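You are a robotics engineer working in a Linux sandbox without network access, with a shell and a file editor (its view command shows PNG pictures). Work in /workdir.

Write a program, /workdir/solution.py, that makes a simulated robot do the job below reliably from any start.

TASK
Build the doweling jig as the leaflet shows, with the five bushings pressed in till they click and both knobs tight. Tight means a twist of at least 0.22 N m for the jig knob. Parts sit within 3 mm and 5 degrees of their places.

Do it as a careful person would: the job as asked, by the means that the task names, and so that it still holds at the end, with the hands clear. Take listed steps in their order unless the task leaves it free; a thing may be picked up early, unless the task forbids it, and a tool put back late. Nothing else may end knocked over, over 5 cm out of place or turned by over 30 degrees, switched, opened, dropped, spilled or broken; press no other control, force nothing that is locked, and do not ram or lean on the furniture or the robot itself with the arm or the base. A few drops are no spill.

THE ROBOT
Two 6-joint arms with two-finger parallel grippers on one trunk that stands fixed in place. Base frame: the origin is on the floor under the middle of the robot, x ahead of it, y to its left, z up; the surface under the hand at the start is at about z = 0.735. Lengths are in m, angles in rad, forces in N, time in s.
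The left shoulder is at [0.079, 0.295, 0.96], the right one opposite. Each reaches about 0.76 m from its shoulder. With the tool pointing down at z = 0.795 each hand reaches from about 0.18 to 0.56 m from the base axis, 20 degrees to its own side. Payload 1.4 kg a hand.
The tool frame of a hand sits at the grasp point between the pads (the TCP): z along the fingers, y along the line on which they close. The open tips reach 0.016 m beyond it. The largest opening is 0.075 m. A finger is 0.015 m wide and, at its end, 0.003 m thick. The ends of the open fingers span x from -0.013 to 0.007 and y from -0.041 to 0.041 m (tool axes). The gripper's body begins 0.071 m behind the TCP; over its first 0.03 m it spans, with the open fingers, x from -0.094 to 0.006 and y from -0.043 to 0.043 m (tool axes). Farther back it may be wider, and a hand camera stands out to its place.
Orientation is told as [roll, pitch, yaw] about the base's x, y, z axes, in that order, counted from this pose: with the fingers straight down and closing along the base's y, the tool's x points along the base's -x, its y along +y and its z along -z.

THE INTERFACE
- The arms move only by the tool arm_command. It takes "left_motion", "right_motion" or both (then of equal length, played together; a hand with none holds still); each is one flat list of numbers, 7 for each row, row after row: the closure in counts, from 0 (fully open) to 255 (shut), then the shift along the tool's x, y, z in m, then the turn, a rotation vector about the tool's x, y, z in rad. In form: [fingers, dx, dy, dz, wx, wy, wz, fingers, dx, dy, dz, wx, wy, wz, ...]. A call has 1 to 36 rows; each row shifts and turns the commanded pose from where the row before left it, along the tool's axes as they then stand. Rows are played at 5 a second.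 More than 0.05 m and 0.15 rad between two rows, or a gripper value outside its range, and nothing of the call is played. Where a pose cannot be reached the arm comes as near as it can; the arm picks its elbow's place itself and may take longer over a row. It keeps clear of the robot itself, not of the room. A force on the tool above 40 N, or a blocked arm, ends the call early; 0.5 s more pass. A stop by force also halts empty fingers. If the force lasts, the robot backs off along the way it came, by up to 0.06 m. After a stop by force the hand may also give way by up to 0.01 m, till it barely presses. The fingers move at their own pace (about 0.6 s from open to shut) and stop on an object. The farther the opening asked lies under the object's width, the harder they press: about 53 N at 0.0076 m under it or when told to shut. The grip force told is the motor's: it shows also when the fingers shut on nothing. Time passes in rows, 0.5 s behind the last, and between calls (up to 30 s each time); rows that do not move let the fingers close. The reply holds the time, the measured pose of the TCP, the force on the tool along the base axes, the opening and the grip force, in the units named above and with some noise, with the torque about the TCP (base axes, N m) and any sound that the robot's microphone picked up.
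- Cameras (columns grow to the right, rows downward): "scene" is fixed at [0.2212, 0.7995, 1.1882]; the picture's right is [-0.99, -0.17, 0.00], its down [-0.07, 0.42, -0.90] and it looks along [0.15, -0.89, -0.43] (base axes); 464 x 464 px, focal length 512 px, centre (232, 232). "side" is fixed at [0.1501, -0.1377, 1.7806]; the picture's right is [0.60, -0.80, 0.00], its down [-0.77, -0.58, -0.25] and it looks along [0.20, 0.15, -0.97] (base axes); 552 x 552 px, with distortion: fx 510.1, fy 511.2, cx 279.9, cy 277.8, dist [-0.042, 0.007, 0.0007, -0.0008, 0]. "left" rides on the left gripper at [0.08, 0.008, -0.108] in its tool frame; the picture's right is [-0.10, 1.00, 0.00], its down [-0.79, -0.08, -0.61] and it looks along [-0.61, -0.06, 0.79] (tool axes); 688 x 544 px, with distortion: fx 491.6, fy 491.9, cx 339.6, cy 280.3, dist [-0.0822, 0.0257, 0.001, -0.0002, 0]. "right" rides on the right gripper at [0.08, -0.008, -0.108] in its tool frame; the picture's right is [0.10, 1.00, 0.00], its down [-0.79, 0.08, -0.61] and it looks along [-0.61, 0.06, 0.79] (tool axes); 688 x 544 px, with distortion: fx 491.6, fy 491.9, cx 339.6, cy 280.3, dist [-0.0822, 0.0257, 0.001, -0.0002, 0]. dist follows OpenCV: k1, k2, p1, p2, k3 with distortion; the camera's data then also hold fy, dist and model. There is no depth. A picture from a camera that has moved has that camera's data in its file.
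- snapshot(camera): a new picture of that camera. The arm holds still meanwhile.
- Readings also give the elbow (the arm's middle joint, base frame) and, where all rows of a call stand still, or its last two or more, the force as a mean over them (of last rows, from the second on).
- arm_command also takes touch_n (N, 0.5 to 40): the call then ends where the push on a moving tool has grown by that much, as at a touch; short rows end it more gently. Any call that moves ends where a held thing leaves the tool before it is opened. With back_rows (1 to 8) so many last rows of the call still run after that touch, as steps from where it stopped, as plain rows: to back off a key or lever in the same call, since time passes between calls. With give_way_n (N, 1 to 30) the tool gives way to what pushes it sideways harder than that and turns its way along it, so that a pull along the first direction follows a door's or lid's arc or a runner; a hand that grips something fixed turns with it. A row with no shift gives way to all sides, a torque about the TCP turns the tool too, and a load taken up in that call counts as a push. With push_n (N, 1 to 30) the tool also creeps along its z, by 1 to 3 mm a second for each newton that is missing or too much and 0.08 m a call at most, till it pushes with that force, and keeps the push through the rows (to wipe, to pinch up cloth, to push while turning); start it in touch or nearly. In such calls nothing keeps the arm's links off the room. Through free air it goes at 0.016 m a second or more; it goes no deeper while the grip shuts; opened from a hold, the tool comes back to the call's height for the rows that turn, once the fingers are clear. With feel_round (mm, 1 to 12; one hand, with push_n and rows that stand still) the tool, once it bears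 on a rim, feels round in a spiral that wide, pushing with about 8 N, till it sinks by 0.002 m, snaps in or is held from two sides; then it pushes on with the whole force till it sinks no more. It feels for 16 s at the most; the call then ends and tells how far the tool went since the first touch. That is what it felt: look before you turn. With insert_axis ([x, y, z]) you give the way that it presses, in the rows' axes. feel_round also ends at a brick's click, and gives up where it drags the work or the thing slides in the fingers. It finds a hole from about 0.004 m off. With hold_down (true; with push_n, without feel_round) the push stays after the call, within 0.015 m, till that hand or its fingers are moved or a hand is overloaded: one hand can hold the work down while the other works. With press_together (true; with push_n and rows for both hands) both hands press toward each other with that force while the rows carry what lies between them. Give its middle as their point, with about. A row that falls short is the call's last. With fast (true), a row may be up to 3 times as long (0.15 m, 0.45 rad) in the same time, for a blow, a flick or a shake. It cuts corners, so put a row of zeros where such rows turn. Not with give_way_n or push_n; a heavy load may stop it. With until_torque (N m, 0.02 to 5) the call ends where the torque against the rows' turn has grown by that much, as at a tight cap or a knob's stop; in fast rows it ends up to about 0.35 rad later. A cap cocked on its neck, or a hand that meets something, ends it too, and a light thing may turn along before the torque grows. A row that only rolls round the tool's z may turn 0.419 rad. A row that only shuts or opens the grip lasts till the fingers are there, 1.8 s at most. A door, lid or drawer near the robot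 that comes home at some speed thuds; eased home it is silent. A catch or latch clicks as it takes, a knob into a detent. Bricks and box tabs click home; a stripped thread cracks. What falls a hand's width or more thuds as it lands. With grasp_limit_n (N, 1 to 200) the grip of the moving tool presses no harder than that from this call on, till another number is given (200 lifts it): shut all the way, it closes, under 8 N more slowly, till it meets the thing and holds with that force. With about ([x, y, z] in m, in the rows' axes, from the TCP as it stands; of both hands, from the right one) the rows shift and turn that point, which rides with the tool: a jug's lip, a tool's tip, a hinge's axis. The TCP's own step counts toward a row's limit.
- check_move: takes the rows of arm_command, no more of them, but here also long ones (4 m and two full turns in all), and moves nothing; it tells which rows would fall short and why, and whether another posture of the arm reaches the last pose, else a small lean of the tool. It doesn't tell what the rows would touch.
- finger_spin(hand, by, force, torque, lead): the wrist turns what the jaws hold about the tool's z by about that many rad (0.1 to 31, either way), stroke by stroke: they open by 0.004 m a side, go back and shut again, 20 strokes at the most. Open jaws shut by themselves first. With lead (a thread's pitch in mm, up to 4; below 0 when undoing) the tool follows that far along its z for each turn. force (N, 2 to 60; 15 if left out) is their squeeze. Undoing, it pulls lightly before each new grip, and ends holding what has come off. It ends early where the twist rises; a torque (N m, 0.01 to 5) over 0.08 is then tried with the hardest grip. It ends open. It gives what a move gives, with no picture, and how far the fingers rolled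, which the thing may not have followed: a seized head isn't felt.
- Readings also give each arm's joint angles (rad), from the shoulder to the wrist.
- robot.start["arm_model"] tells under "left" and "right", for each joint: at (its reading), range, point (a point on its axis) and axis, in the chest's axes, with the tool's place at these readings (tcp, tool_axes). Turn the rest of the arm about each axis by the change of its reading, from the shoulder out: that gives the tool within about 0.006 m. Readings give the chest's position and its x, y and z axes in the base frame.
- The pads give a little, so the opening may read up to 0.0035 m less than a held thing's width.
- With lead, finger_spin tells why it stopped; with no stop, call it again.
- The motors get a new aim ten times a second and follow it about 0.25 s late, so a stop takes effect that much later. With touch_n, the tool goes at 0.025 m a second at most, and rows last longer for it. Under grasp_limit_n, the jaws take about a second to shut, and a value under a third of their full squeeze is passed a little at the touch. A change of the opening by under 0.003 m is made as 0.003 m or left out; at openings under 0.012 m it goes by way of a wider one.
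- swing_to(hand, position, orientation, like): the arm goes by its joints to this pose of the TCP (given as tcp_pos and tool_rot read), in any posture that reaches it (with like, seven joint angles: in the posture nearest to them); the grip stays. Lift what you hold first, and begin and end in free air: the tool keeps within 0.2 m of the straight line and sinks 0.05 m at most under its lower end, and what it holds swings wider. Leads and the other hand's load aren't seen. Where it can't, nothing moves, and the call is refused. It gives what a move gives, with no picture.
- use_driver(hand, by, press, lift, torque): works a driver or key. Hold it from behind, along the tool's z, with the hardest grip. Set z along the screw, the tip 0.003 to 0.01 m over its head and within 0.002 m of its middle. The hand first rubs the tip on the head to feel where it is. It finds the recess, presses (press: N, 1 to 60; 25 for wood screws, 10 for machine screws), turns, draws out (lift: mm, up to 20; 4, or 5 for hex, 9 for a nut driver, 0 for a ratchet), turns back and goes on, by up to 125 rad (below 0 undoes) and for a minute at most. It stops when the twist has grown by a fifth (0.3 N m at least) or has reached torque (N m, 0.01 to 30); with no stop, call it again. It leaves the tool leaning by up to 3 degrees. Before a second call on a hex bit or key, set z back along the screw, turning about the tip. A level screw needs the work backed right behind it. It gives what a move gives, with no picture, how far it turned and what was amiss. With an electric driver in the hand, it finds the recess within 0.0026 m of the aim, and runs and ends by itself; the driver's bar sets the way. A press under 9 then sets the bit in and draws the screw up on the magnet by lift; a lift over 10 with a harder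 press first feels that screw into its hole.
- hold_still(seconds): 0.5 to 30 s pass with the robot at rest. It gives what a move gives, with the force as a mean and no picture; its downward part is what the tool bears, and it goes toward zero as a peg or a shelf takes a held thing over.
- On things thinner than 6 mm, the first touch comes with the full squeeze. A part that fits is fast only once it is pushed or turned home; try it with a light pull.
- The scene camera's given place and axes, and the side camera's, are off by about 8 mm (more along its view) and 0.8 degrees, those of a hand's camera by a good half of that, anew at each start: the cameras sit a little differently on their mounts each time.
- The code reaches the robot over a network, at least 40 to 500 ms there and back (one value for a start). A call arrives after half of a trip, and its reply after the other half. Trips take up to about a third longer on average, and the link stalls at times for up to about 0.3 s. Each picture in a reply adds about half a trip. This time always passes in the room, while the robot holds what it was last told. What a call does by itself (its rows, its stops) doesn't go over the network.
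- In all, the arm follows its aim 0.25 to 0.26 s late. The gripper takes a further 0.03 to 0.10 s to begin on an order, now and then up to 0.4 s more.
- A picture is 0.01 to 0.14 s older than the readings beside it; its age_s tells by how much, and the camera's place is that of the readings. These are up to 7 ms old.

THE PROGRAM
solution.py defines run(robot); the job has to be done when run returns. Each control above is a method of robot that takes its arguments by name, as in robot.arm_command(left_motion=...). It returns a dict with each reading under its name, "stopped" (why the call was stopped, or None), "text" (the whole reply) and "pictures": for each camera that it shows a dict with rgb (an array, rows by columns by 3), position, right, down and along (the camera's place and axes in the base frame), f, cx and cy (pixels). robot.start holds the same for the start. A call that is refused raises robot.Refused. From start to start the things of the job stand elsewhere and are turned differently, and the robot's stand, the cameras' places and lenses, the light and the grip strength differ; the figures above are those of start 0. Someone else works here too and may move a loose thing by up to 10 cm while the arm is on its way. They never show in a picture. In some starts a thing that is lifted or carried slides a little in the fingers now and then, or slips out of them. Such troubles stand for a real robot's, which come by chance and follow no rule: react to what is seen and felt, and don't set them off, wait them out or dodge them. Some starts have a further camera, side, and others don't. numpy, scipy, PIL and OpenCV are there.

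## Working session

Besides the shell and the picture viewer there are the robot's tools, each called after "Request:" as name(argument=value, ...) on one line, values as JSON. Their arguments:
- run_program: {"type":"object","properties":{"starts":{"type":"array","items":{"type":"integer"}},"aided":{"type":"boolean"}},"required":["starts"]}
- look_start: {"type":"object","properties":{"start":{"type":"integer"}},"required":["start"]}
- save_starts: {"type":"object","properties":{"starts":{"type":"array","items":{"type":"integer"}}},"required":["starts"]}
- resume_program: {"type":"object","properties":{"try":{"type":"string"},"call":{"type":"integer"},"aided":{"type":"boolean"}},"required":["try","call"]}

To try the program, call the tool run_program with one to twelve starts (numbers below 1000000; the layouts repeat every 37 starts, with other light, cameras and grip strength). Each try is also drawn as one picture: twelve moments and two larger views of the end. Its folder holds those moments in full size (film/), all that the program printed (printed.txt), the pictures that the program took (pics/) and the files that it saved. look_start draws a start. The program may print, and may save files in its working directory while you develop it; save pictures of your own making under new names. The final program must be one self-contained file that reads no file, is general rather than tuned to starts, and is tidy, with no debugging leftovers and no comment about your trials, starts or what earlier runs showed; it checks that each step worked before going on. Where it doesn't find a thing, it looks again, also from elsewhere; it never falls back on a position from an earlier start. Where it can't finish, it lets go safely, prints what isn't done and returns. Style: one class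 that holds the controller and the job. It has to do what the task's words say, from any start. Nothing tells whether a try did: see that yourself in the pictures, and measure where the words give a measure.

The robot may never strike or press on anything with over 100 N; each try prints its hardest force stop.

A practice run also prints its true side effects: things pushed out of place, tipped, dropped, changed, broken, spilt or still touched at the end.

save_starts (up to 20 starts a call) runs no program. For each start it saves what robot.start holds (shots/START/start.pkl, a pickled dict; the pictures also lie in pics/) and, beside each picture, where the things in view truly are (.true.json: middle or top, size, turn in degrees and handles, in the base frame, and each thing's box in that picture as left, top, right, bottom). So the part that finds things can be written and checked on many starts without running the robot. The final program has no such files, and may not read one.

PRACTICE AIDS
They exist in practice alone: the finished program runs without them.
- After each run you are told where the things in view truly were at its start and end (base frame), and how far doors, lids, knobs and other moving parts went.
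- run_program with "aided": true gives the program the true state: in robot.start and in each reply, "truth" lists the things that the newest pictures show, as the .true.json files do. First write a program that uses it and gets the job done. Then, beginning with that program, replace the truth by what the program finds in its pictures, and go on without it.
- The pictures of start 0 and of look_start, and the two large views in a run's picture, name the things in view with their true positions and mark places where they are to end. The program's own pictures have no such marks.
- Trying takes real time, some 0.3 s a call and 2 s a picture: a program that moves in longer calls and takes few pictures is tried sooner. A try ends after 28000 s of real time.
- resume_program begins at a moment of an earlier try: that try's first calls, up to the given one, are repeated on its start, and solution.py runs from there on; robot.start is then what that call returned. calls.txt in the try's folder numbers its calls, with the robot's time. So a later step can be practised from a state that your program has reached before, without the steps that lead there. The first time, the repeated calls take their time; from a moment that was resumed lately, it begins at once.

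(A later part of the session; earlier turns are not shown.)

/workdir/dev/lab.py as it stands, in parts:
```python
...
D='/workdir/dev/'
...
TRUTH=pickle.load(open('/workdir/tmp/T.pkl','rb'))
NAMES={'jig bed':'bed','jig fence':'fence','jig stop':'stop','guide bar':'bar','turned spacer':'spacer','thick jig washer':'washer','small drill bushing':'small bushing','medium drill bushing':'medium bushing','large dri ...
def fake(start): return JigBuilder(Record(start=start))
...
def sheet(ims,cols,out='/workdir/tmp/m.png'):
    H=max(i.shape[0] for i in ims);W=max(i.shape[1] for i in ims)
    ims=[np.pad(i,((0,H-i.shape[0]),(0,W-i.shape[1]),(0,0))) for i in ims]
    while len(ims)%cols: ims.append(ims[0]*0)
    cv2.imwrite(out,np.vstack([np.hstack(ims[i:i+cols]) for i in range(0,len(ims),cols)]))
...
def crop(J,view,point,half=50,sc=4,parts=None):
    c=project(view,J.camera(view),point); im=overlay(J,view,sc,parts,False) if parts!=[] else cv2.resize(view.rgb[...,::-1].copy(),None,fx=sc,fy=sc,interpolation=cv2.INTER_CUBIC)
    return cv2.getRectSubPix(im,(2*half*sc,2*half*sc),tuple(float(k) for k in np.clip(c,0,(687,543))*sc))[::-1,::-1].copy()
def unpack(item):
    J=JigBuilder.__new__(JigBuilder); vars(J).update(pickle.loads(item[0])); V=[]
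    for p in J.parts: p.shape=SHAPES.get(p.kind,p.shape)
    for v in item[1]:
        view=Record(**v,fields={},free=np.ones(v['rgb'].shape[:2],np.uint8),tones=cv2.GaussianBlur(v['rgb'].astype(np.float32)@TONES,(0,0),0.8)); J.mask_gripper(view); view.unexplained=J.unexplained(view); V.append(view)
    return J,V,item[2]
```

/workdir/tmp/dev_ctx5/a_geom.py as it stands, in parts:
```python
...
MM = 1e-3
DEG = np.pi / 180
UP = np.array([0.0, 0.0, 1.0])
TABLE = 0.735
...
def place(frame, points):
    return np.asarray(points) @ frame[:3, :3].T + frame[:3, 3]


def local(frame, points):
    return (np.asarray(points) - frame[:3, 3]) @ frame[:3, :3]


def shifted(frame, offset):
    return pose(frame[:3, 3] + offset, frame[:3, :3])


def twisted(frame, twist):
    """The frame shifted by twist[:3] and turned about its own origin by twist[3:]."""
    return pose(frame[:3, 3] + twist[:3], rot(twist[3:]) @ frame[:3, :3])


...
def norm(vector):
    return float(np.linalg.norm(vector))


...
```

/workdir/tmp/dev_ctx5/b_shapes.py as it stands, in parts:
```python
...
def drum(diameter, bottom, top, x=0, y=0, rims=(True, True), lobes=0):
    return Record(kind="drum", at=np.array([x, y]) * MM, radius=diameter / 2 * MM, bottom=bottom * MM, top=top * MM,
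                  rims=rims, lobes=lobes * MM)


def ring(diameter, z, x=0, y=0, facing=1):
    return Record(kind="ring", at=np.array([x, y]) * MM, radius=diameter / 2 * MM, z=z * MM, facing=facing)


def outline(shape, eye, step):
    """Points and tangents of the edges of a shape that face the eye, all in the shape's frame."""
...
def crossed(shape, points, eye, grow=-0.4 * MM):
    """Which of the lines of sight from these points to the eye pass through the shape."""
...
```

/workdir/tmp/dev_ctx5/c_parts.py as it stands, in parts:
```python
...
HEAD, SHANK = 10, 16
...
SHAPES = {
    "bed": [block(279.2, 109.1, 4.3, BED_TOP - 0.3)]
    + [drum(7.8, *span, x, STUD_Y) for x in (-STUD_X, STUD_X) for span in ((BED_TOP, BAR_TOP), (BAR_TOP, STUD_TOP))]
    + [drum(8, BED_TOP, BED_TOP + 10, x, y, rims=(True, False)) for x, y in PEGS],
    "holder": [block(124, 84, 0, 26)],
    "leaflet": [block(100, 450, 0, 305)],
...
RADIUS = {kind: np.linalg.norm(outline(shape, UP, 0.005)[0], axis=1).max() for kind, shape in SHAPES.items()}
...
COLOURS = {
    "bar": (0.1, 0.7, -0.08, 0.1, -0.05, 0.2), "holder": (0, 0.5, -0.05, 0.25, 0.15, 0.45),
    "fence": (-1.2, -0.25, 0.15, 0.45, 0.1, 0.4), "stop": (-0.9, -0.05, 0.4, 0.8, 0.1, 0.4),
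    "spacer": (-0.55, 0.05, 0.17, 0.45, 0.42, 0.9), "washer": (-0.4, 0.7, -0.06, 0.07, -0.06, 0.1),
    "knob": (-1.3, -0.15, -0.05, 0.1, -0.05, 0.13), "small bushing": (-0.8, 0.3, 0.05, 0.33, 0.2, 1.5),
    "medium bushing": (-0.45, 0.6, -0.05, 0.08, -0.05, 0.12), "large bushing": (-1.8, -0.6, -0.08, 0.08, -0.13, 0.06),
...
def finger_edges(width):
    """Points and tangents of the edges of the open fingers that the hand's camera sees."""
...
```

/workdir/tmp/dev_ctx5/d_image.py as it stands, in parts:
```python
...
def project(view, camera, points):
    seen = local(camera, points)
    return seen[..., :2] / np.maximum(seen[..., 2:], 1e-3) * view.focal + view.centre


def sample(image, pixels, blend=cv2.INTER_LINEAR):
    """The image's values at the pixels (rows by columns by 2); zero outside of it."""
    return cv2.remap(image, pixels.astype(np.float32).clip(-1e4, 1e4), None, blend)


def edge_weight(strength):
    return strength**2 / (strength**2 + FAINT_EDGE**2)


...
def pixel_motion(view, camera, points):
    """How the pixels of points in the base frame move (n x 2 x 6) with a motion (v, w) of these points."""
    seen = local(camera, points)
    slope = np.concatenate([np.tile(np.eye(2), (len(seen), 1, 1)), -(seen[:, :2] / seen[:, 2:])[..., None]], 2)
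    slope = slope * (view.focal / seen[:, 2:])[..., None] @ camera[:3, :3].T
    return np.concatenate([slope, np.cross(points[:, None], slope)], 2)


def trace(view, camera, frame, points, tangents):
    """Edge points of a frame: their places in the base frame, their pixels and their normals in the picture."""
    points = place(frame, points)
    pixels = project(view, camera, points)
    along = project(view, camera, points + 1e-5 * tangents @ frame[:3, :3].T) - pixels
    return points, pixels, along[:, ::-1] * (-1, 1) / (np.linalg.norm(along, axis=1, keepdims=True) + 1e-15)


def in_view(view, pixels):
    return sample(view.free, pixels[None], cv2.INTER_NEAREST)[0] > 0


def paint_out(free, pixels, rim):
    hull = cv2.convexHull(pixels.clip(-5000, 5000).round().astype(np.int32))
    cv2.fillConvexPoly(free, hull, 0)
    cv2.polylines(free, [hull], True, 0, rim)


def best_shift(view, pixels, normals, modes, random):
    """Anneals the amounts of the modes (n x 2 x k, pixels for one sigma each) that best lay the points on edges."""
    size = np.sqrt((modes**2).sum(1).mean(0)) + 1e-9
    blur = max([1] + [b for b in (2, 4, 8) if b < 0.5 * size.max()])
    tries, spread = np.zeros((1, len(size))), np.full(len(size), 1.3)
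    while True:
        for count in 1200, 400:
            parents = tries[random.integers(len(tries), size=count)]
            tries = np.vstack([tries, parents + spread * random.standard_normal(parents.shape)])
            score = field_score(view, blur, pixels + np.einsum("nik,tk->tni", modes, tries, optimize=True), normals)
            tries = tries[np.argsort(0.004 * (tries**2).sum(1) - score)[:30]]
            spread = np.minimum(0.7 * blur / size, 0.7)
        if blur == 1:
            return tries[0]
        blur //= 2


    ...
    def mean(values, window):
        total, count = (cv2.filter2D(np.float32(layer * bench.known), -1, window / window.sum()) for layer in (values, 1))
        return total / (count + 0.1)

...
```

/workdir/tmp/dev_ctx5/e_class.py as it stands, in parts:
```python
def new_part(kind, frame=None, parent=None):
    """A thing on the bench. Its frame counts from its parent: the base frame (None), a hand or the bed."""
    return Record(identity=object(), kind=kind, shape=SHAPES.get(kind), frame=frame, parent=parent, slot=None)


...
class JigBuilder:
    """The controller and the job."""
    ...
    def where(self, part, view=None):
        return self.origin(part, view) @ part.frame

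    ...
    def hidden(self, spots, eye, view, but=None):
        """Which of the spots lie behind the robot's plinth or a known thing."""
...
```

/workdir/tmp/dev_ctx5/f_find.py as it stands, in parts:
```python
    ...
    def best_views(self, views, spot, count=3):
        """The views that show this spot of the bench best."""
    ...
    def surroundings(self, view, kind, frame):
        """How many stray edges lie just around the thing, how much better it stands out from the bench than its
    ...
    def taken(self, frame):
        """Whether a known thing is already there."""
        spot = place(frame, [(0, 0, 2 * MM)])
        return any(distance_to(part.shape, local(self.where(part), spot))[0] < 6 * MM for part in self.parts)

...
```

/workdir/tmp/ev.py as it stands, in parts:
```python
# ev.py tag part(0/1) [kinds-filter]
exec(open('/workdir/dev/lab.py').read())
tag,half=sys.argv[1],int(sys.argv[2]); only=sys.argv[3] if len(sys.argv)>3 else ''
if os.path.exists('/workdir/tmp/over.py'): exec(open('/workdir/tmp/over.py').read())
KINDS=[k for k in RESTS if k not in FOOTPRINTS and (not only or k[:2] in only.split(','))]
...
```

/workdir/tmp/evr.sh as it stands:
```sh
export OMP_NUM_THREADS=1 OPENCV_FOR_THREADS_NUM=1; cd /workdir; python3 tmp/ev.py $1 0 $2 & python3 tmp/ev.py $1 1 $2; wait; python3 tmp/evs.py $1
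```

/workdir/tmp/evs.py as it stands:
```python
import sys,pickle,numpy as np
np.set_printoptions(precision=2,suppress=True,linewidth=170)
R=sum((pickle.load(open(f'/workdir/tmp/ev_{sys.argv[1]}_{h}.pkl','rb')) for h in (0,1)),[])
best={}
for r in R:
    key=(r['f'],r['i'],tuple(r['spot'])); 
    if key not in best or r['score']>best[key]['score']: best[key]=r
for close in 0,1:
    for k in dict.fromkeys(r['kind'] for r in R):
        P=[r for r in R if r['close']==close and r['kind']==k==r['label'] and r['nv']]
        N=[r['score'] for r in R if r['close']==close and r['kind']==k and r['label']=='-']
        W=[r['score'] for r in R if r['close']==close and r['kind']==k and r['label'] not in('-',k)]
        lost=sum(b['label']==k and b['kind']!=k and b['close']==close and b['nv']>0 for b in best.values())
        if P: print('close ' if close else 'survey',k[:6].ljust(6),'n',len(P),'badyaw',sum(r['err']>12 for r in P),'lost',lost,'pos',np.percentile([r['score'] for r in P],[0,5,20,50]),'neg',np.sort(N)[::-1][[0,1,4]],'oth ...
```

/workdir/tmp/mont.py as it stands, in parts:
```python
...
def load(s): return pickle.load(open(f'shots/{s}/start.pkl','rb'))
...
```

```bash
cd /workdir && cat > tmp/over.py <<'E'
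P=dict(top=3,thin=1,sat=0.7,stray=1.0,fin=4,faint=0.018,chamfer=1,refine=0,fill=0.0); P.update(eval('dict('+os.environ.get('P','')+')'))
FAINT_EDGE=P['faint']
def bushing(head, shank, bore):
    return [drum(head, 0, HEAD - 0.9), drum(shank, 1.5 - SHANK, 0, rims=(False, True)),
            drum(shank - 2, -SHANK, 0.5 - SHANK, rims=(True, False)), drum(head-1.6,HEAD-1,HEAD,rims=(False,True)), ring(bore, HEAD - 0.5), ring(bore, -SHANK, facing=-1)]
if P['chamfer']==2: SHAPES.update({"small bushing": bushing(16.9, 10.8, 6.2),"medium bushing": bushing(19.9, 13.8, 8.2),"large bushing": bushing(22.9, 16.8, 10.2)})
def edge_field(view, blur):
    if not view.fields:
        gain = 0.125 / (view.tones[..., :1] + 30)
        gx, gy = cv2.Sobel(view.tones, -1, 1, 0) * gain, cv2.Sobel(view.tones, -1, 0, 1) * gain
        field = np.dstack([(gx * gx - gy * gy).sum(2), 2 * (gx * gy).sum(2)])
        size, angle = np.linalg.norm(field, axis=2)**0.5 + 1e-6, np.arctan2(field[..., 1], field[..., 0]) / 2
        grid, step = np.dstack(np.indices(size.shape)[::-1]), np.dstack([np.cos(angle), np.sin(angle)])
        crest = size >= np.maximum(sample(size, grid + step), sample(size, grid - step))
        sharp = size - np.minimum(sample(size, grid + P['top'] * step), sample(size, grid - P['top'] * step))*(P['top']>0)
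        view.fields[0] = field * (crest * view.free * edge_weight(sharp.clip(0)) / size**2)[..., None]
    if blur not in view.fields:
        view.fields[blur] = cv2.GaussianBlur(view.fields[0], (0, 0), blur) * np.float32(2.5 * blur)
    return view.fields[blur]
def field_score(view, blur, pixels, normals):
    found = sample(edge_field(view, blur), pixels)
    return (found[..., 0] * (normals[:, 0]**2 - normals[:, 1]**2) + found[..., 1] * (2 * normals.prod(1))).clip(-P.get('low',0.2), P['sat']).mean(-1)/P['sat']
def visible_edges(self, view, part):
        if part.kind == "fingers":
            return finger_edges(view.width)
        camera, frame = self.camera(view), self.where(part, view)
        eye = camera[:3, 3]
        step = max(norm(eye - frame[:3, 3]), 0.15) / (60 if part.kind in ("bed", "bar", "fence", "holder") else 180)
        points, tangents = outline(part.shape, local(frame, eye), step)
        sight = points - local(frame, eye)
        length = np.sqrt(np.maximum(1 - (sight * tangents).sum(1)**2 / (sight**2).sum(1), 0)) * np.where(abs(tangents[:,2])>0.9,1,0.7 if part.kind not in ("bed", "bar", "fence", "holder","stop") else 1)
        even = np.diff(np.floor(np.cumsum(0.999 * length)), prepend=0) > 0
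        points, tangents = points[even], tangents[even]
        spots = place(frame, points)
        shown = in_view(view, project(view, camera, spots))
        shown[shown] = ~crossed(part.shape, points[shown], local(frame, eye)) & ~self.hidden(spots[shown], eye, view, part)
        return points[shown], tangents[shown]
if P['thin']: JigBuilder.visible_edges=visible_edges
def border_pixels(view,camera,kind,frame):
    eye=local(frame,camera[:3,3]); outside=np.ones_like(view.free)
    for solid in SHAPES[kind][:3]:
        if solid.kind != "ring":
            paint_out(outside, project(view, camera, place(frame, outline([solid], eye, 0.004)[0])), 1)
    scale = view.focal[0] / norm(eye)
    x, y, width, height = cv2.boundingRect(1 - outside)
    x0,y0=max(x-40,0),max(y-40,0)
    out=cv2.distanceTransform(outside[y0:y+height+40,x0:x+width+40],cv2.DIST_L2,3); k=max(2,int(2*MM*scale))
    out=out[::k,::k]
    return np.argwhere((out>2+2*MM*scale)&(out<2+10*MM*scale))[:,::-1]*k+(x0,y0), scale
def match(self, views, kind, frames, reach, together=True):
        shifts, found = np.mgrid[-7:8, -7:8].reshape(2, -1).T * reach / 7, []
        for frame in frames:
            scores, total = [np.zeros(len(shifts))], 20
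            for view in views:
                edges, camera = self.visible_edges(view, new_part(kind, frame)), self.camera(view)
                if len(edges[0]) >= 15:
                    spots, pixels, normals = trace(view, camera, frame, *edges)
                    moves = np.einsum("nik,tk->tni", pixel_motion(view, camera, spots)[..., :2], shifts)
                    blur = 3 if reach / 7 * view.focal[0] / norm(camera[:3, 3] - frame[:3, 3]) > 2.4 else 1.5 if together else 1
                    score=field_score(view, blur, pixels+moves, normals)
                    if together and P['stray']:
                        if 'busy' not in view.fields: view.fields['busy']=cv2.GaussianBlur(np.linalg.norm(edge_field(view,0),axis=2)**2*view.unexplained,(0,0),2)
                        b,scale=border_pixels(view,camera,kind,frame)
                        if len(b): score=score-P['stray']*sample(view.fields['busy'],b+moves.mean(1)[:,None]).mean(1)*scale*8*MM
                    scores.append(score * len(spots))
                    total += len(spots)
            score = np.sum(scores, 0)
            found.append(((score.max() if together else np.max(scores, 1).sum()) / total, shifted(frame, np.r_[shifts[score.argmax()], 0])))
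        return sorted(found, key=lambda pair: -pair[0])
JigBuilder.match=match
def identify(self, views, kind, frames, reach):
        best = Record(score=-1.0, kind=kind, frame=frames[0])
        coarse = self.match(views, kind, frames, reach)
        for score, frame in coarse[:P['fin']]:
            if score > coarse[0][0]-0.2:
                c=score
                turns = np.linspace(-6, 6, 5) * DEG * np.sqrt(min(1, 0.03 / RADIUS[kind])) if len(frames) > 1 else [0]
                score, frame = self.match(views, kind, [twisted(frame, np.r_[np.zeros(5), turn]) for turn in turns], 2.5 * MM, False)[0]
                looks = np.array([self.surroundings(view, kind, frame) for view in views])
                if np.isfinite(looks).any():
                    looks = np.nanmean(looks, 0)
                    low, high = np.reshape(COLOURS[kind], (3, 2)).T
                    off_colour = np.maximum(np.maximum(low - looks[2:], looks[2:] - high), 0) @ (0.4, 1.5, 1.2)
                    total = score - P.get('ws',0.4) * looks[0] + P.get('wf',0.4) * looks[1] - off_colour
                    if total > best.score:
                        best = Record(score=total, kind=kind, frame=frame, feat=np.r_[score,c,off_colour,looks])
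        return best
JigBuilder.identify=identify
E
P="stray=0.5" bash tmp/evr.sh a sm,me; P="stray=0" bash tmp/evr.sh b sm,me; P="stray=0.5,chamfer=2" bash tmp/evr.sh c sm,me
```

```text
time 125
time 145
survey small  n 26 badyaw 3 lost 0 pos [0.42 0.48 0.62 0.72] neg [0.44 0.41 0.35] other [0.21 0.2 ]
survey medium n 26 badyaw 0 lost 0 pos [0.27 0.32 0.42 0.47] neg [0.72 0.51 0.44] other [0.19 0.15]
close  small  n 34 badyaw 12 lost 0 pos [0.4  0.48 0.57 0.71] neg [0.65 0.6  0.45] other [0.27 0.18]
close  medium n 41 badyaw 5 lost 0 pos [0.22 0.26 0.4  0.47] neg [0.42 0.42 0.39] other [0.3 0.2]
time 90
time 91
survey small  n 26 badyaw 3 lost 0 pos [0.42 0.48 0.62 0.72] neg [0.44 0.41 0.25] other [0.21 0.21]
survey medium n 26 badyaw 0 lost 0 pos [0.27 0.32 0.41 0.47] neg [0.72 0.51 0.44] other [0.27 0.25]
close  small  n 34 badyaw 12 lost 0 pos [0.37 0.45 0.57 0.71] neg [0.65 0.6  0.45] other [0.27 0.18]
close  medium n 41 badyaw 6 lost 0 pos [0.22 0.26 0.39 0.47] neg [0.44 0.41 0.36] other [0.3  0.27]
time 87
time 87
survey small  n 26 badyaw 4 lost 0 pos [0.45 0.49 0.6  0.7 ] neg [0.52 0.44 0.35] other [0.19 0.18]
survey medium n 26 badyaw 1 lost 0 pos [0.28 0.3  0.39 0.46] neg [0.7  0.56 0.47] other [0.17 0.16]
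close  small  n 34 badyaw 11 lost 0 pos [0.34 0.45 0.53 0.7 ] neg [0.65 0.6  0.49] other [0.23 0.23]
close  medium n 41 badyaw 7 lost 0 pos [0.22 0.26 0.4  0.45] neg [0.46 0.44 0.41] other [0.33 0.22]
```

```bash
cd /workdir && cat > tmp/evv.py <<'E'
# evv.py tag 'expr' : shows the cases
exec(open('/workdir/dev/lab.py').read())
if os.path.exists('/workdir/tmp/over.py'): exec(open('/workdir/tmp/over.py').read())
R=sum((pickle.load(open(f'/workdir/tmp/ev_{sys.argv[1]}_{h}.pkl','rb')) for h in (0,1)),[])
R=[r for r in R if r['nv'] and eval(sys.argv[2],globals(),dict(r,pos=r['label']==r['kind']))][:48]; ims=[]; D={}
for r in R:
    if r['f'] not in D: D={r['f']:pickle.load(open(glob.glob(f"/workdir/tmp/data/*{r['f']}.pkl")[0],'rb'))}
    J,V,L=unpack(D[r['f']][r['i']]); v=J.best_views(V,r['spot']+(TABLE+.01)*UP)[0]
    im=crop(J,v,r['frame'][:3,3],*((48,2) if r['close'] else (32,3)),[new_part(r['kind'],r['frame'])]); cv2.putText(im,f"{r['f'][-2:]}/{getattr(v,'n','S')} {r['kind'][:2]} {r['label'][:2]} {r['score']:.2f} {r['err']:.0f}",(2,12),0,.45,(0,255,255),1)
    if r['feat'] is not None: cv2.putText(im,' '.join(f'{x:.2f}' for x in r['feat'][[0,3,4]]),(2,186),0,.45,(0,255,255),1)
    ims.append(im)
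sheet(ims,8)
E
python3 tmp/evv.py b 'pos and (err>12 or score<.36) or label=="-" and score>.39'
```

```text
Traceback (most recent call last):
  File "/workdir/tmp/evv.py", line 7, in <module>
    if r['f'] not in D: D={r['f']:pickle.load(open(glob.glob(f"/workdir/tmp/data/*{r['f']}.pkl")[0],'rb'))}
                                                   ~~~~~~~~~~~~~~~~~~~~~~~~~~~~~~~~~~~~~~~~~~~~~^^^
IndexError: list index out of range
```

View /workdir/tmp/m.png

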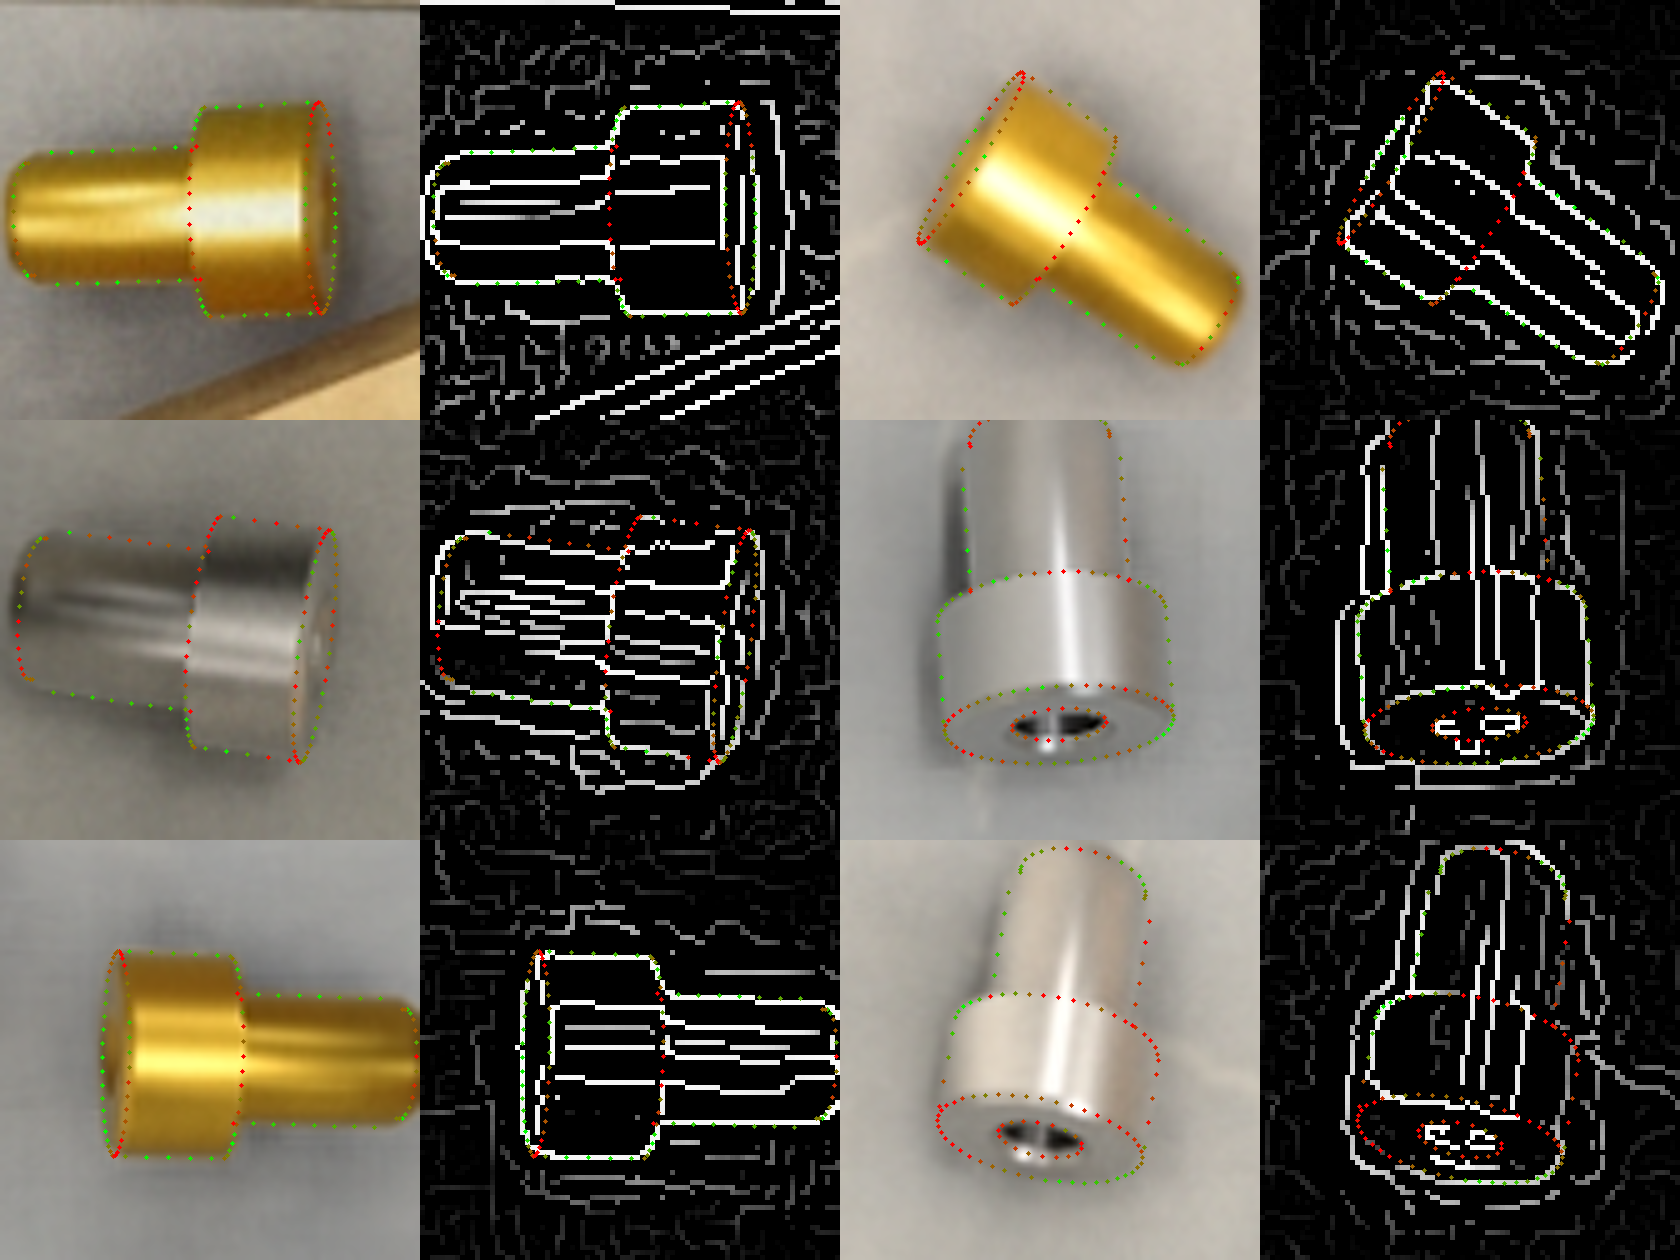

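```bash
cd /workdir && sed -i "s/data\/\*{r\['f'\]}.pkl/data\/*{r['f'].lstrip('\/')}.pkl/" tmp/evv.py && python3 tmp/evv.py b 'pos and (err>12 or score<.36) or label=="-" and score>.39'
```

```text
(no output)
```

View /workdir/tmp/m.png

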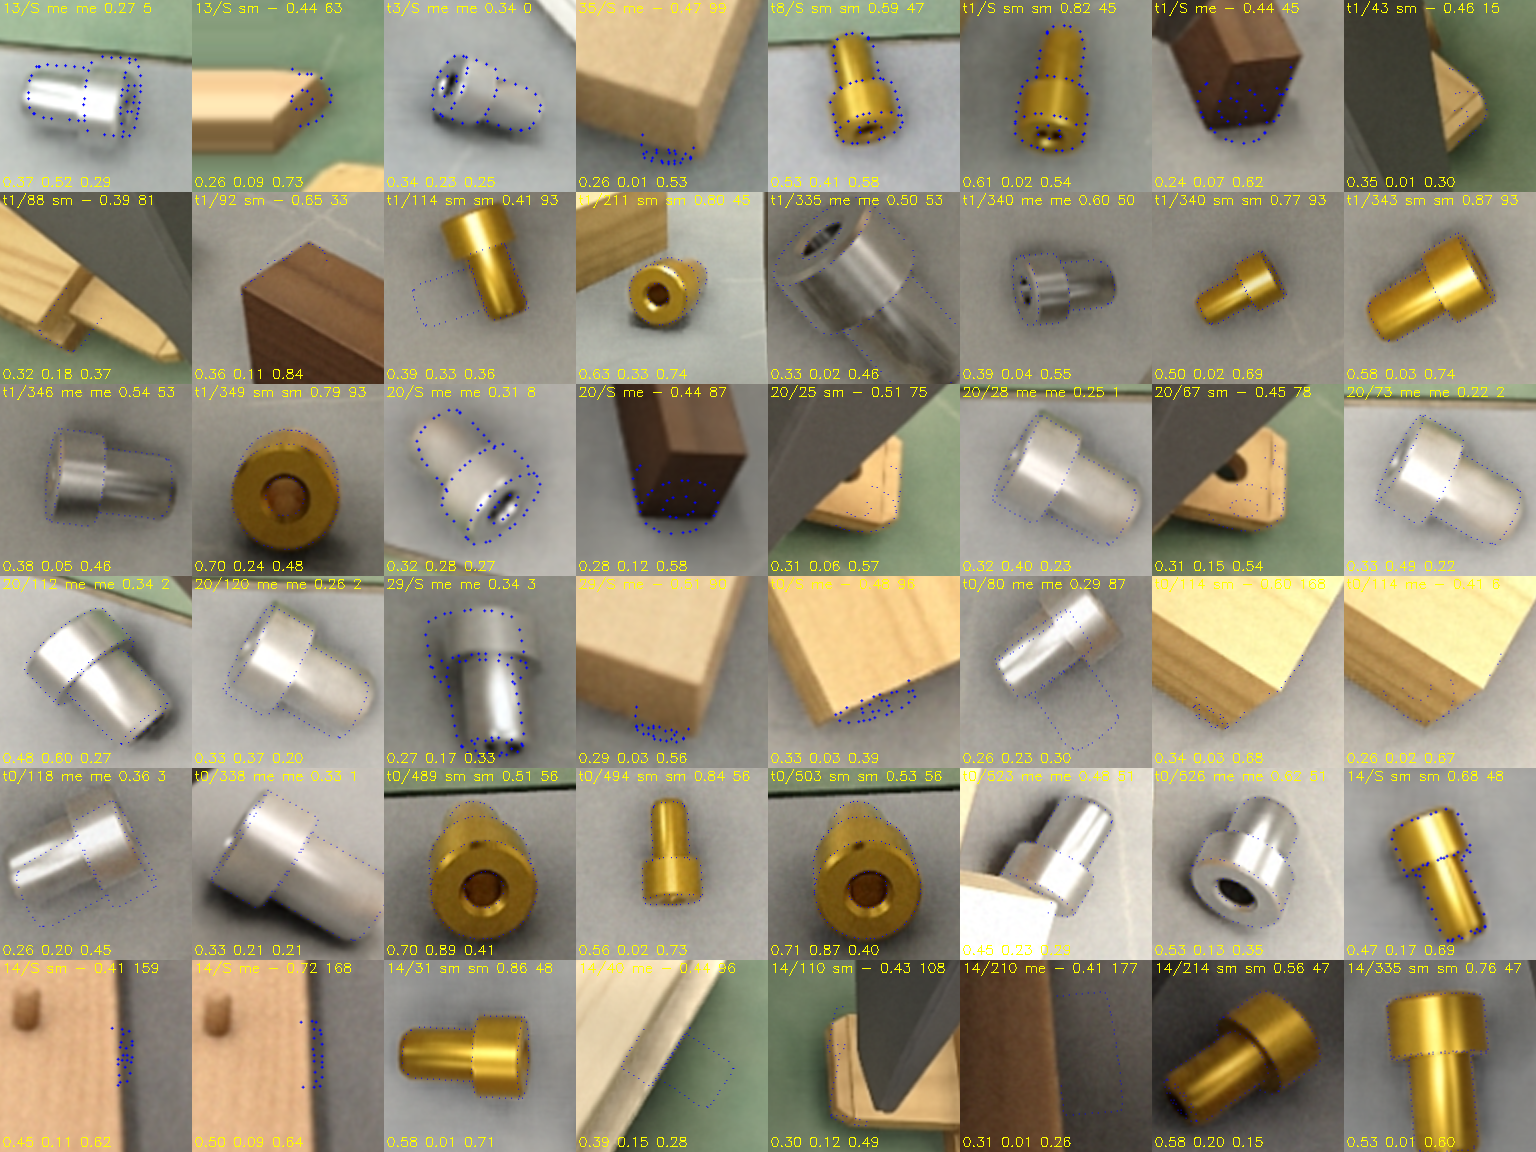

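```bash
cd /workdir && python3 - <<'E'
s=open('tmp/over.py').read()
s=s.replace("stray=1.0,","stray=0,")
s=s.replace("""        spots = place(frame, points)
        shown = in_view(view, project(view, camera, spots))
        shown[shown] = ~crossed(part.shape, points[shown], local(frame, eye)) & ~self.hidden(spots[shown], eye, view, part)
""","""        own = ~crossed(part.shape, points, local(frame, eye))
        points, tangents = points[own], tangents[own]; view.expected=len(points)
        spots = place(frame, points)
        shown = in_view(view, project(view, camera, spots))
        shown[shown] = ~self.hidden(spots[shown], eye, view, part)
""")
s=s.replace("total += len(spots)","total += max(len(spots),0.8*view.expected)")
s=s.replace("edge_weight(sharp.clip(0))","edge_weight(sharp.clip(0)*(FAINT_EDGE/(P['noise']*np.median(size[::4,::4])) if P.get('noise') else 1))")
s=s.replace("if np.isfinite(looks).any():","if np.isfinite(looks).any() and not self.taken(frame):")
open('tmp/over.py','w').write(s)
s=open('tmp/evs.py').read()
s=s.replace("r['err']>12 for","r['err']>12 and not 44<r['err']<57 and r['score']<.7 for")
open('tmp/evs.py','w').write(s)
E
python3 - <<'E'
exec(open('/workdir/dev/lab.py').read())
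for f in sorted(glob.glob('/workdir/tmp/data/*.pkl')):
    J,V,L=unpack(pickle.load(open(f,'rb'))[0]); o=[]
    for v in V[:4]:
        gain = 0.125 / (v.tones[..., :1] + 30); gx, gy = cv2.Sobel(v.tones, -1, 1, 0) * gain, cv2.Sobel(v.tones, -1, 0, 1) * gain
        size=np.linalg.norm(np.dstack([(gx * gx - gy * gy).sum(2), 2 * (gx * gy).sum(2)]),axis=2)**.5; o.append(np.percentile(size,[30,50])*1000)
    print(f[-15:],np.ravel(o))
E
P="faint=0.018" bash tmp/evr.sh a sm,me; P="faint=0.009" bash tmp/evr.sh b sm,me; P="faint=0.005" bash tmp/evr.sh c sm,me
```

```text
007_start13.pkl [4.07 6.55 3.11 5.33 3.54 5.58 3.43 5.71]
007_start17.pkl [5.68 8.78 5.08 8.12 5.33 8.05 5.19 8.19]
007_start27.pkl [3.42 5.57 4.69 7.52 3.04 4.87 4.22 6.7 ]
007_start29.pkl [5.01 7.81 3.4  5.71 4.22 6.3  3.46 5.78]
/007_start3.pkl [3.17 5.37 3.31 5.6  2.96 4.84 3.54 5.78]
007_start30.pkl [3.2  5.16 3.21 5.26 2.98 4.71 3.11 4.96]
007_start35.pkl [5.51 8.6  2.92 4.97 5.01 7.61 3.17 5.21]
007_start36.pkl [4.06 6.3  3.38 5.71 3.78 5.77 3.36 5.54]
/007_start8.pkl [5.42 8.54 2.85 4.73 4.99 7.71 2.97 4.89]
/017_start0.pkl [6.28 9.72 3.09 5.22 5.08 7.62 3.73 6.05]
/017_start1.pkl [3.64 5.72 4.43 7.41 3.56 5.56 4.31 7.04]
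017_start14.pkl [ 3.17  5.22  6.44 10.63  2.83  4.51  6.19 10.14]
017_start20.pkl [3.69 6.   2.47 4.13 3.35 5.2  2.91 4.81]
time 58
time 70
survey small  n 26 badyaw 0 lost 0 pos [0.42 0.48 0.62 0.72] neg [0.4  0.24 0.19] other [0.21 0.21]
survey medium n 26 badyaw 0 lost 0 pos [0.27 0.32 0.41 0.47] neg [0.35 0.34 0.27] other [0.27 0.25]
close  small  n 34 badyaw 1 lost 0 pos [0.37 0.45 0.57 0.71] neg [0.49 0.4  0.36] other [0.27 0.18]
close  medium n 41 badyaw 1 lost 0 pos [0.22 0.26 0.39 0.46] neg [0.44 0.3  0.25] other [0.3  0.27]
time 76
time 78
survey small  n 26 badyaw 0 lost 0 pos [0.39 0.45 0.61 0.72] neg [0.37 0.24 0.18] other [0.17 0.15]
survey medium n 26 badyaw 0 lost 0 pos [0.3  0.32 0.37 0.47] neg [0.34 0.34 0.26] other [0.27 0.25]
close  small  n 34 badyaw 5 lost 0 pos [0.23 0.3  0.49 0.65] neg [0.45 0.37 0.32] other [0.14 0.09]
close  medium n 41 badyaw 1 lost 0 pos [0.21 0.23 0.39 0.46] neg [0.36 0.36 0.26] other [0.26 0.24]
time 86
time 88
survey small  n 26 badyaw 0 lost 0 pos [0.31 0.4  0.54 0.65] neg [0.31 0.22 0.14] other [0.11 0.09]
survey medium n 26 badyaw 0 lost 0 pos [0.19 0.24 0.27 0.39] neg [0.32 0.31 0.24] other [0.23 0.18]
close  small  n 34 badyaw 6 lost 0 pos [-0.3  -0.21  0.3   0.49] neg [0.37 0.33 0.23] other [ 0.12 -0.02]
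close  medium n 41 badyaw 2 lost 0 pos [-0.    0.12  0.22  0.33] neg [0.34 0.31 0.24] other [0.14 0.13]
```

```bash
cd /workdir && cat > tmp/c4.py <<'E'
exec(open('/workdir/dev/lab.py').read()); exec(open('/workdir/tmp/over.py').read())
R=sum((pickle.load(open(f'/workdir/tmp/ev_a_{h}.pkl','rb')) for h in (0,1)),[])
R=sorted([r for r in R if r['nv'] and r['close'] and r['label']==r['kind']=='medium bushing'],key=lambda r:r['score']); ims=[]
for r in [R[i] for i in (0,1,3,4,5,6)]:
    J,V,L=unpack(pickle.load(open(glob.glob(f"/workdir/tmp/data/*{r['f'].lstrip('/')}.pkl")[0],'rb'))[r['i']]); v=V[0]; part=new_part(r['kind'],r['frame'])
    e=J.visible_edges(v,part); _,px,nm=trace(v,J.camera(v),part.frame,*e)
    f=sample(edge_field(v,1),px[None])[0]; val=f[:,0]*(nm[:,0]**2-nm[:,1]**2)+f[:,1]*2*nm.prod(1)
    c=px.mean(0).astype(int); S=4; H=50; print(r['f'],v.n,r['score'],r['feat'])
    for mode in 0,1:
        src=v.rgb[...,::-1] if mode==0 else np.repeat((np.linalg.norm(edge_field(v,0),axis=2)*255).astype(np.uint8)[...,None],3,2)
        im=cv2.resize(cv2.getRectSubPix(np.ascontiguousarray(src),(2*H+1,2*H+1),(float(c[0]),float(c[1]))),None,fx=S,fy=S,interpolation=cv2.INTER_CUBIC if mode==0 else cv2.INTER_NEAREST)
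        for u,a in zip(px,val): cv2.circle(im,tuple(int(k) for k in ((u-c+H+.5)*S)),1+mode,(0,int(255*np.clip(a,0,1)),int(255*np.clip(1-a,0,1))),-1)
        ims.append(im)
sheet(ims,4)
E
python3 tmp/c4.py
```

```text
017_start20 73 0.2240648696897775 [ 0.33  0.45  0.    0.49  0.22 -0.02  0.02  0.03]
017_start20 28 0.24732718353892513 [ 0.32  0.4   0.    0.4   0.23 -0.02  0.03  0.03]
/017_start0 80 0.2899364460637096 [ 0.26  0.33  0.    0.23  0.3  -0.1   0.    0.  ]
/017_start0 338 0.32899524396208435 [ 0.33  0.37  0.    0.21  0.21 -0.21  0.02  0.04]
017_start20 112 0.34393274930675855 [ 0.48  0.53  0.    0.6   0.27 -0.09  0.01  0.02]
/017_start0 118 0.35797516422251086 [ 0.26  0.33  0.    0.2   0.45 -0.15  0.01  0.01]
```

View /workdir/tmp/m.png

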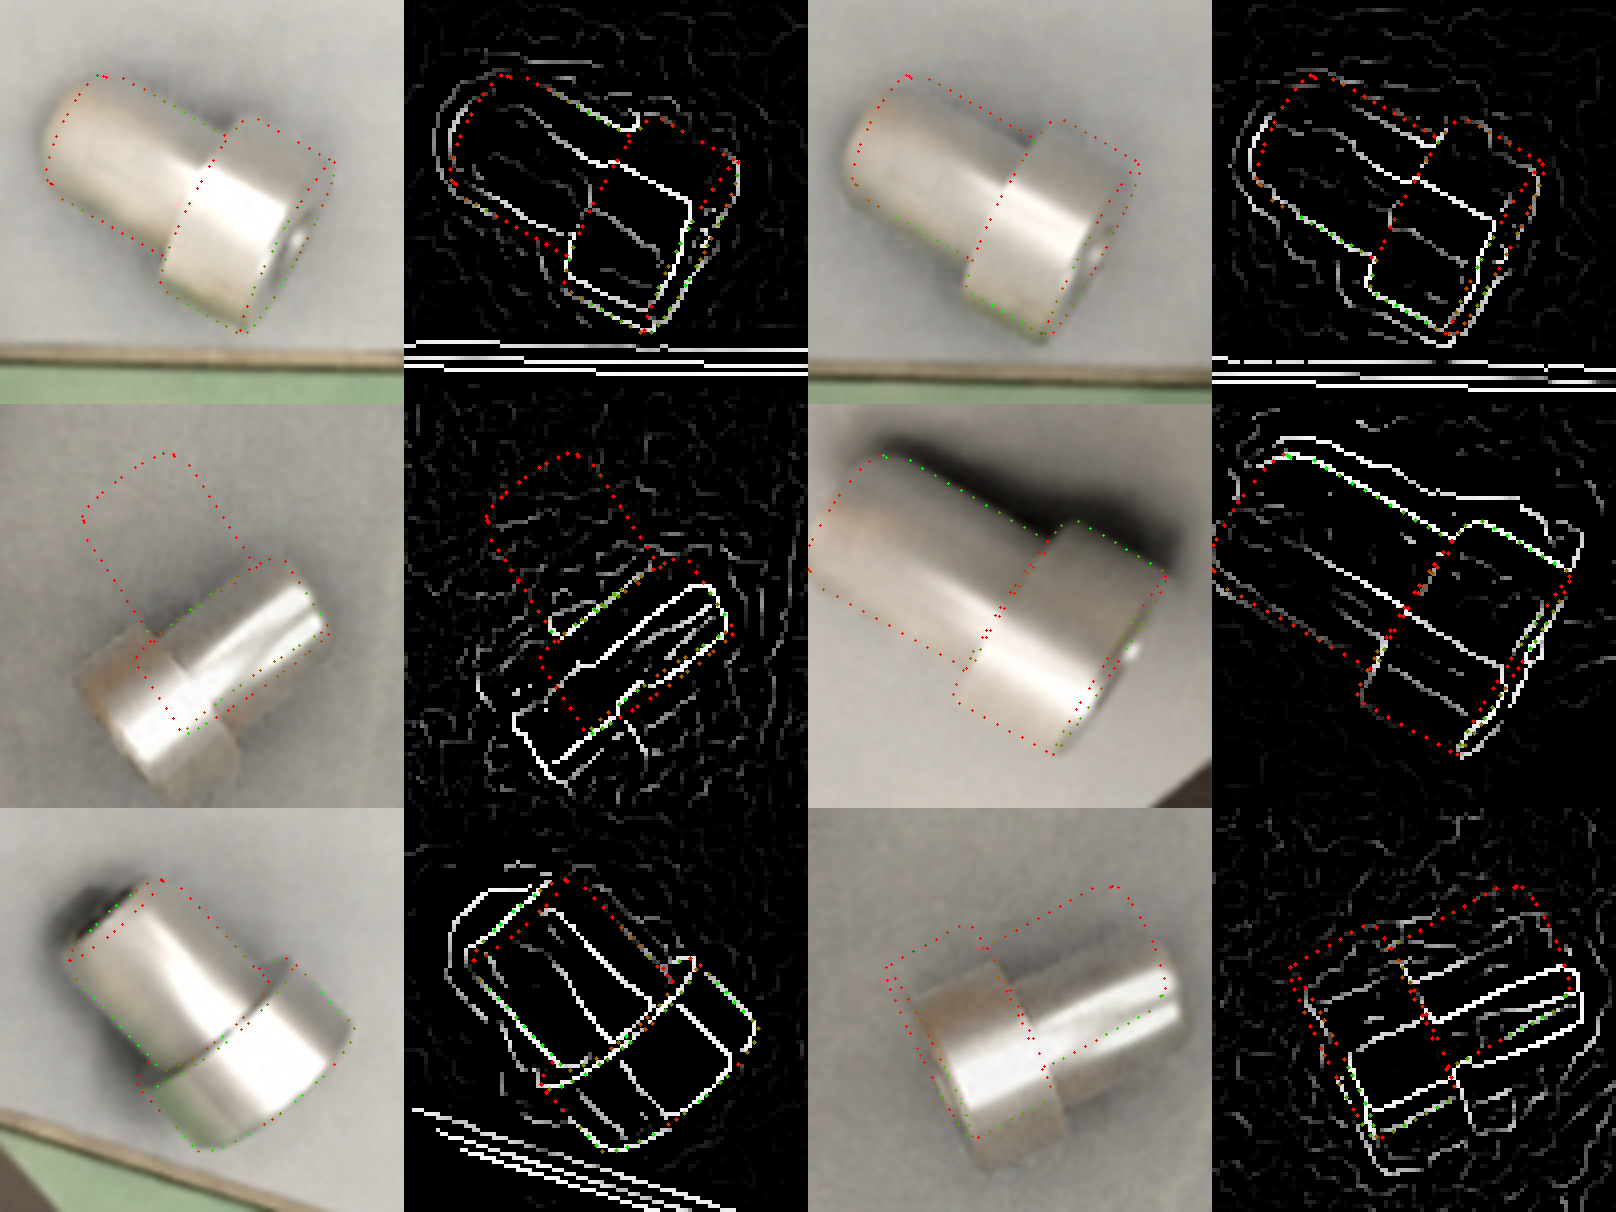

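```bash
cd /workdir && cat > tmp/c5.py <<'E'
exec(open('/workdir/dev/lab.py').read()); exec(open('/workdir/tmp/over.py').read())
R=sum((pickle.load(open(f'/workdir/tmp/ev_a_{h}.pkl','rb')) for h in (0,1)),[])
R=sorted([r for r in R if r['nv'] and r['label']==r['kind']=='medium bushing'],key=lambda r:r['score']); ims=[]
for r in R[:14]:
    J,V,L=unpack(pickle.load(open(glob.glob(f"/workdir/tmp/data/*{r['f'].lstrip('/')}.pkl")[0],'rb'))[r['i']]); v=J.best_views(V,r['spot']+(TABLE+.01)*UP)[0]
    c=project(v,J.camera(v),r['spot']+(TABLE+.009)*UP); H=50
    w=cv2.getRectSubPix(v.rgb,(2*H,2*H),(float(c[0]),float(c[1]))); l=np.log(cv2.GaussianBlur(w.astype(np.float32),(0,0),1)+10)
    gain = 0.125 / (v.tones[..., :1] + 30); g=np.hypot(cv2.Sobel(v.tones, -1, 1, 0) * gain, cv2.Sobel(v.tones, -1, 0, 1) * gain); print(r['f'],np.median(g,(0,1))*1000)
    for a in w[...,::-1],l[...,0]-l[...,1],l[...,1]-l[...,2],l[...,0]-l[...,2]:
        if a.ndim==2: a=np.repeat(np.clip(128+(a-np.median(a))*1200,0,255).astype(np.uint8)[...,None],3,2)
        ims.append(cv2.resize(np.ascontiguousarray(a),None,fx=2,fy=2))
sheet(ims,8)
E
python3 tmp/c5.py
```

```text
017_start20 [3.85 1.13 0.93]
017_start20 [4.17 1.22 1.01]
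017_start20 [4.02 1.18 0.97]
007_start13 [4.34 1.13 0.94]
/017_start0 [6.33 1.97 1.69]
017_start20 [5.02 1.31 1.14]
/017_start0 [5.77 1.22 1.09]
007_start29 [6.24 1.73 1.45]
017_start20 [4.28 1.28 1.01]
/007_start3 [5.41 1.07 1.02]
/017_start0 [6.36 1.98 1.68]
017_start14 [4.63 0.88 0.77]
007_start35 [6.61 1.8  1.48]
017_start14 [3.35 0.85 0.74]
```

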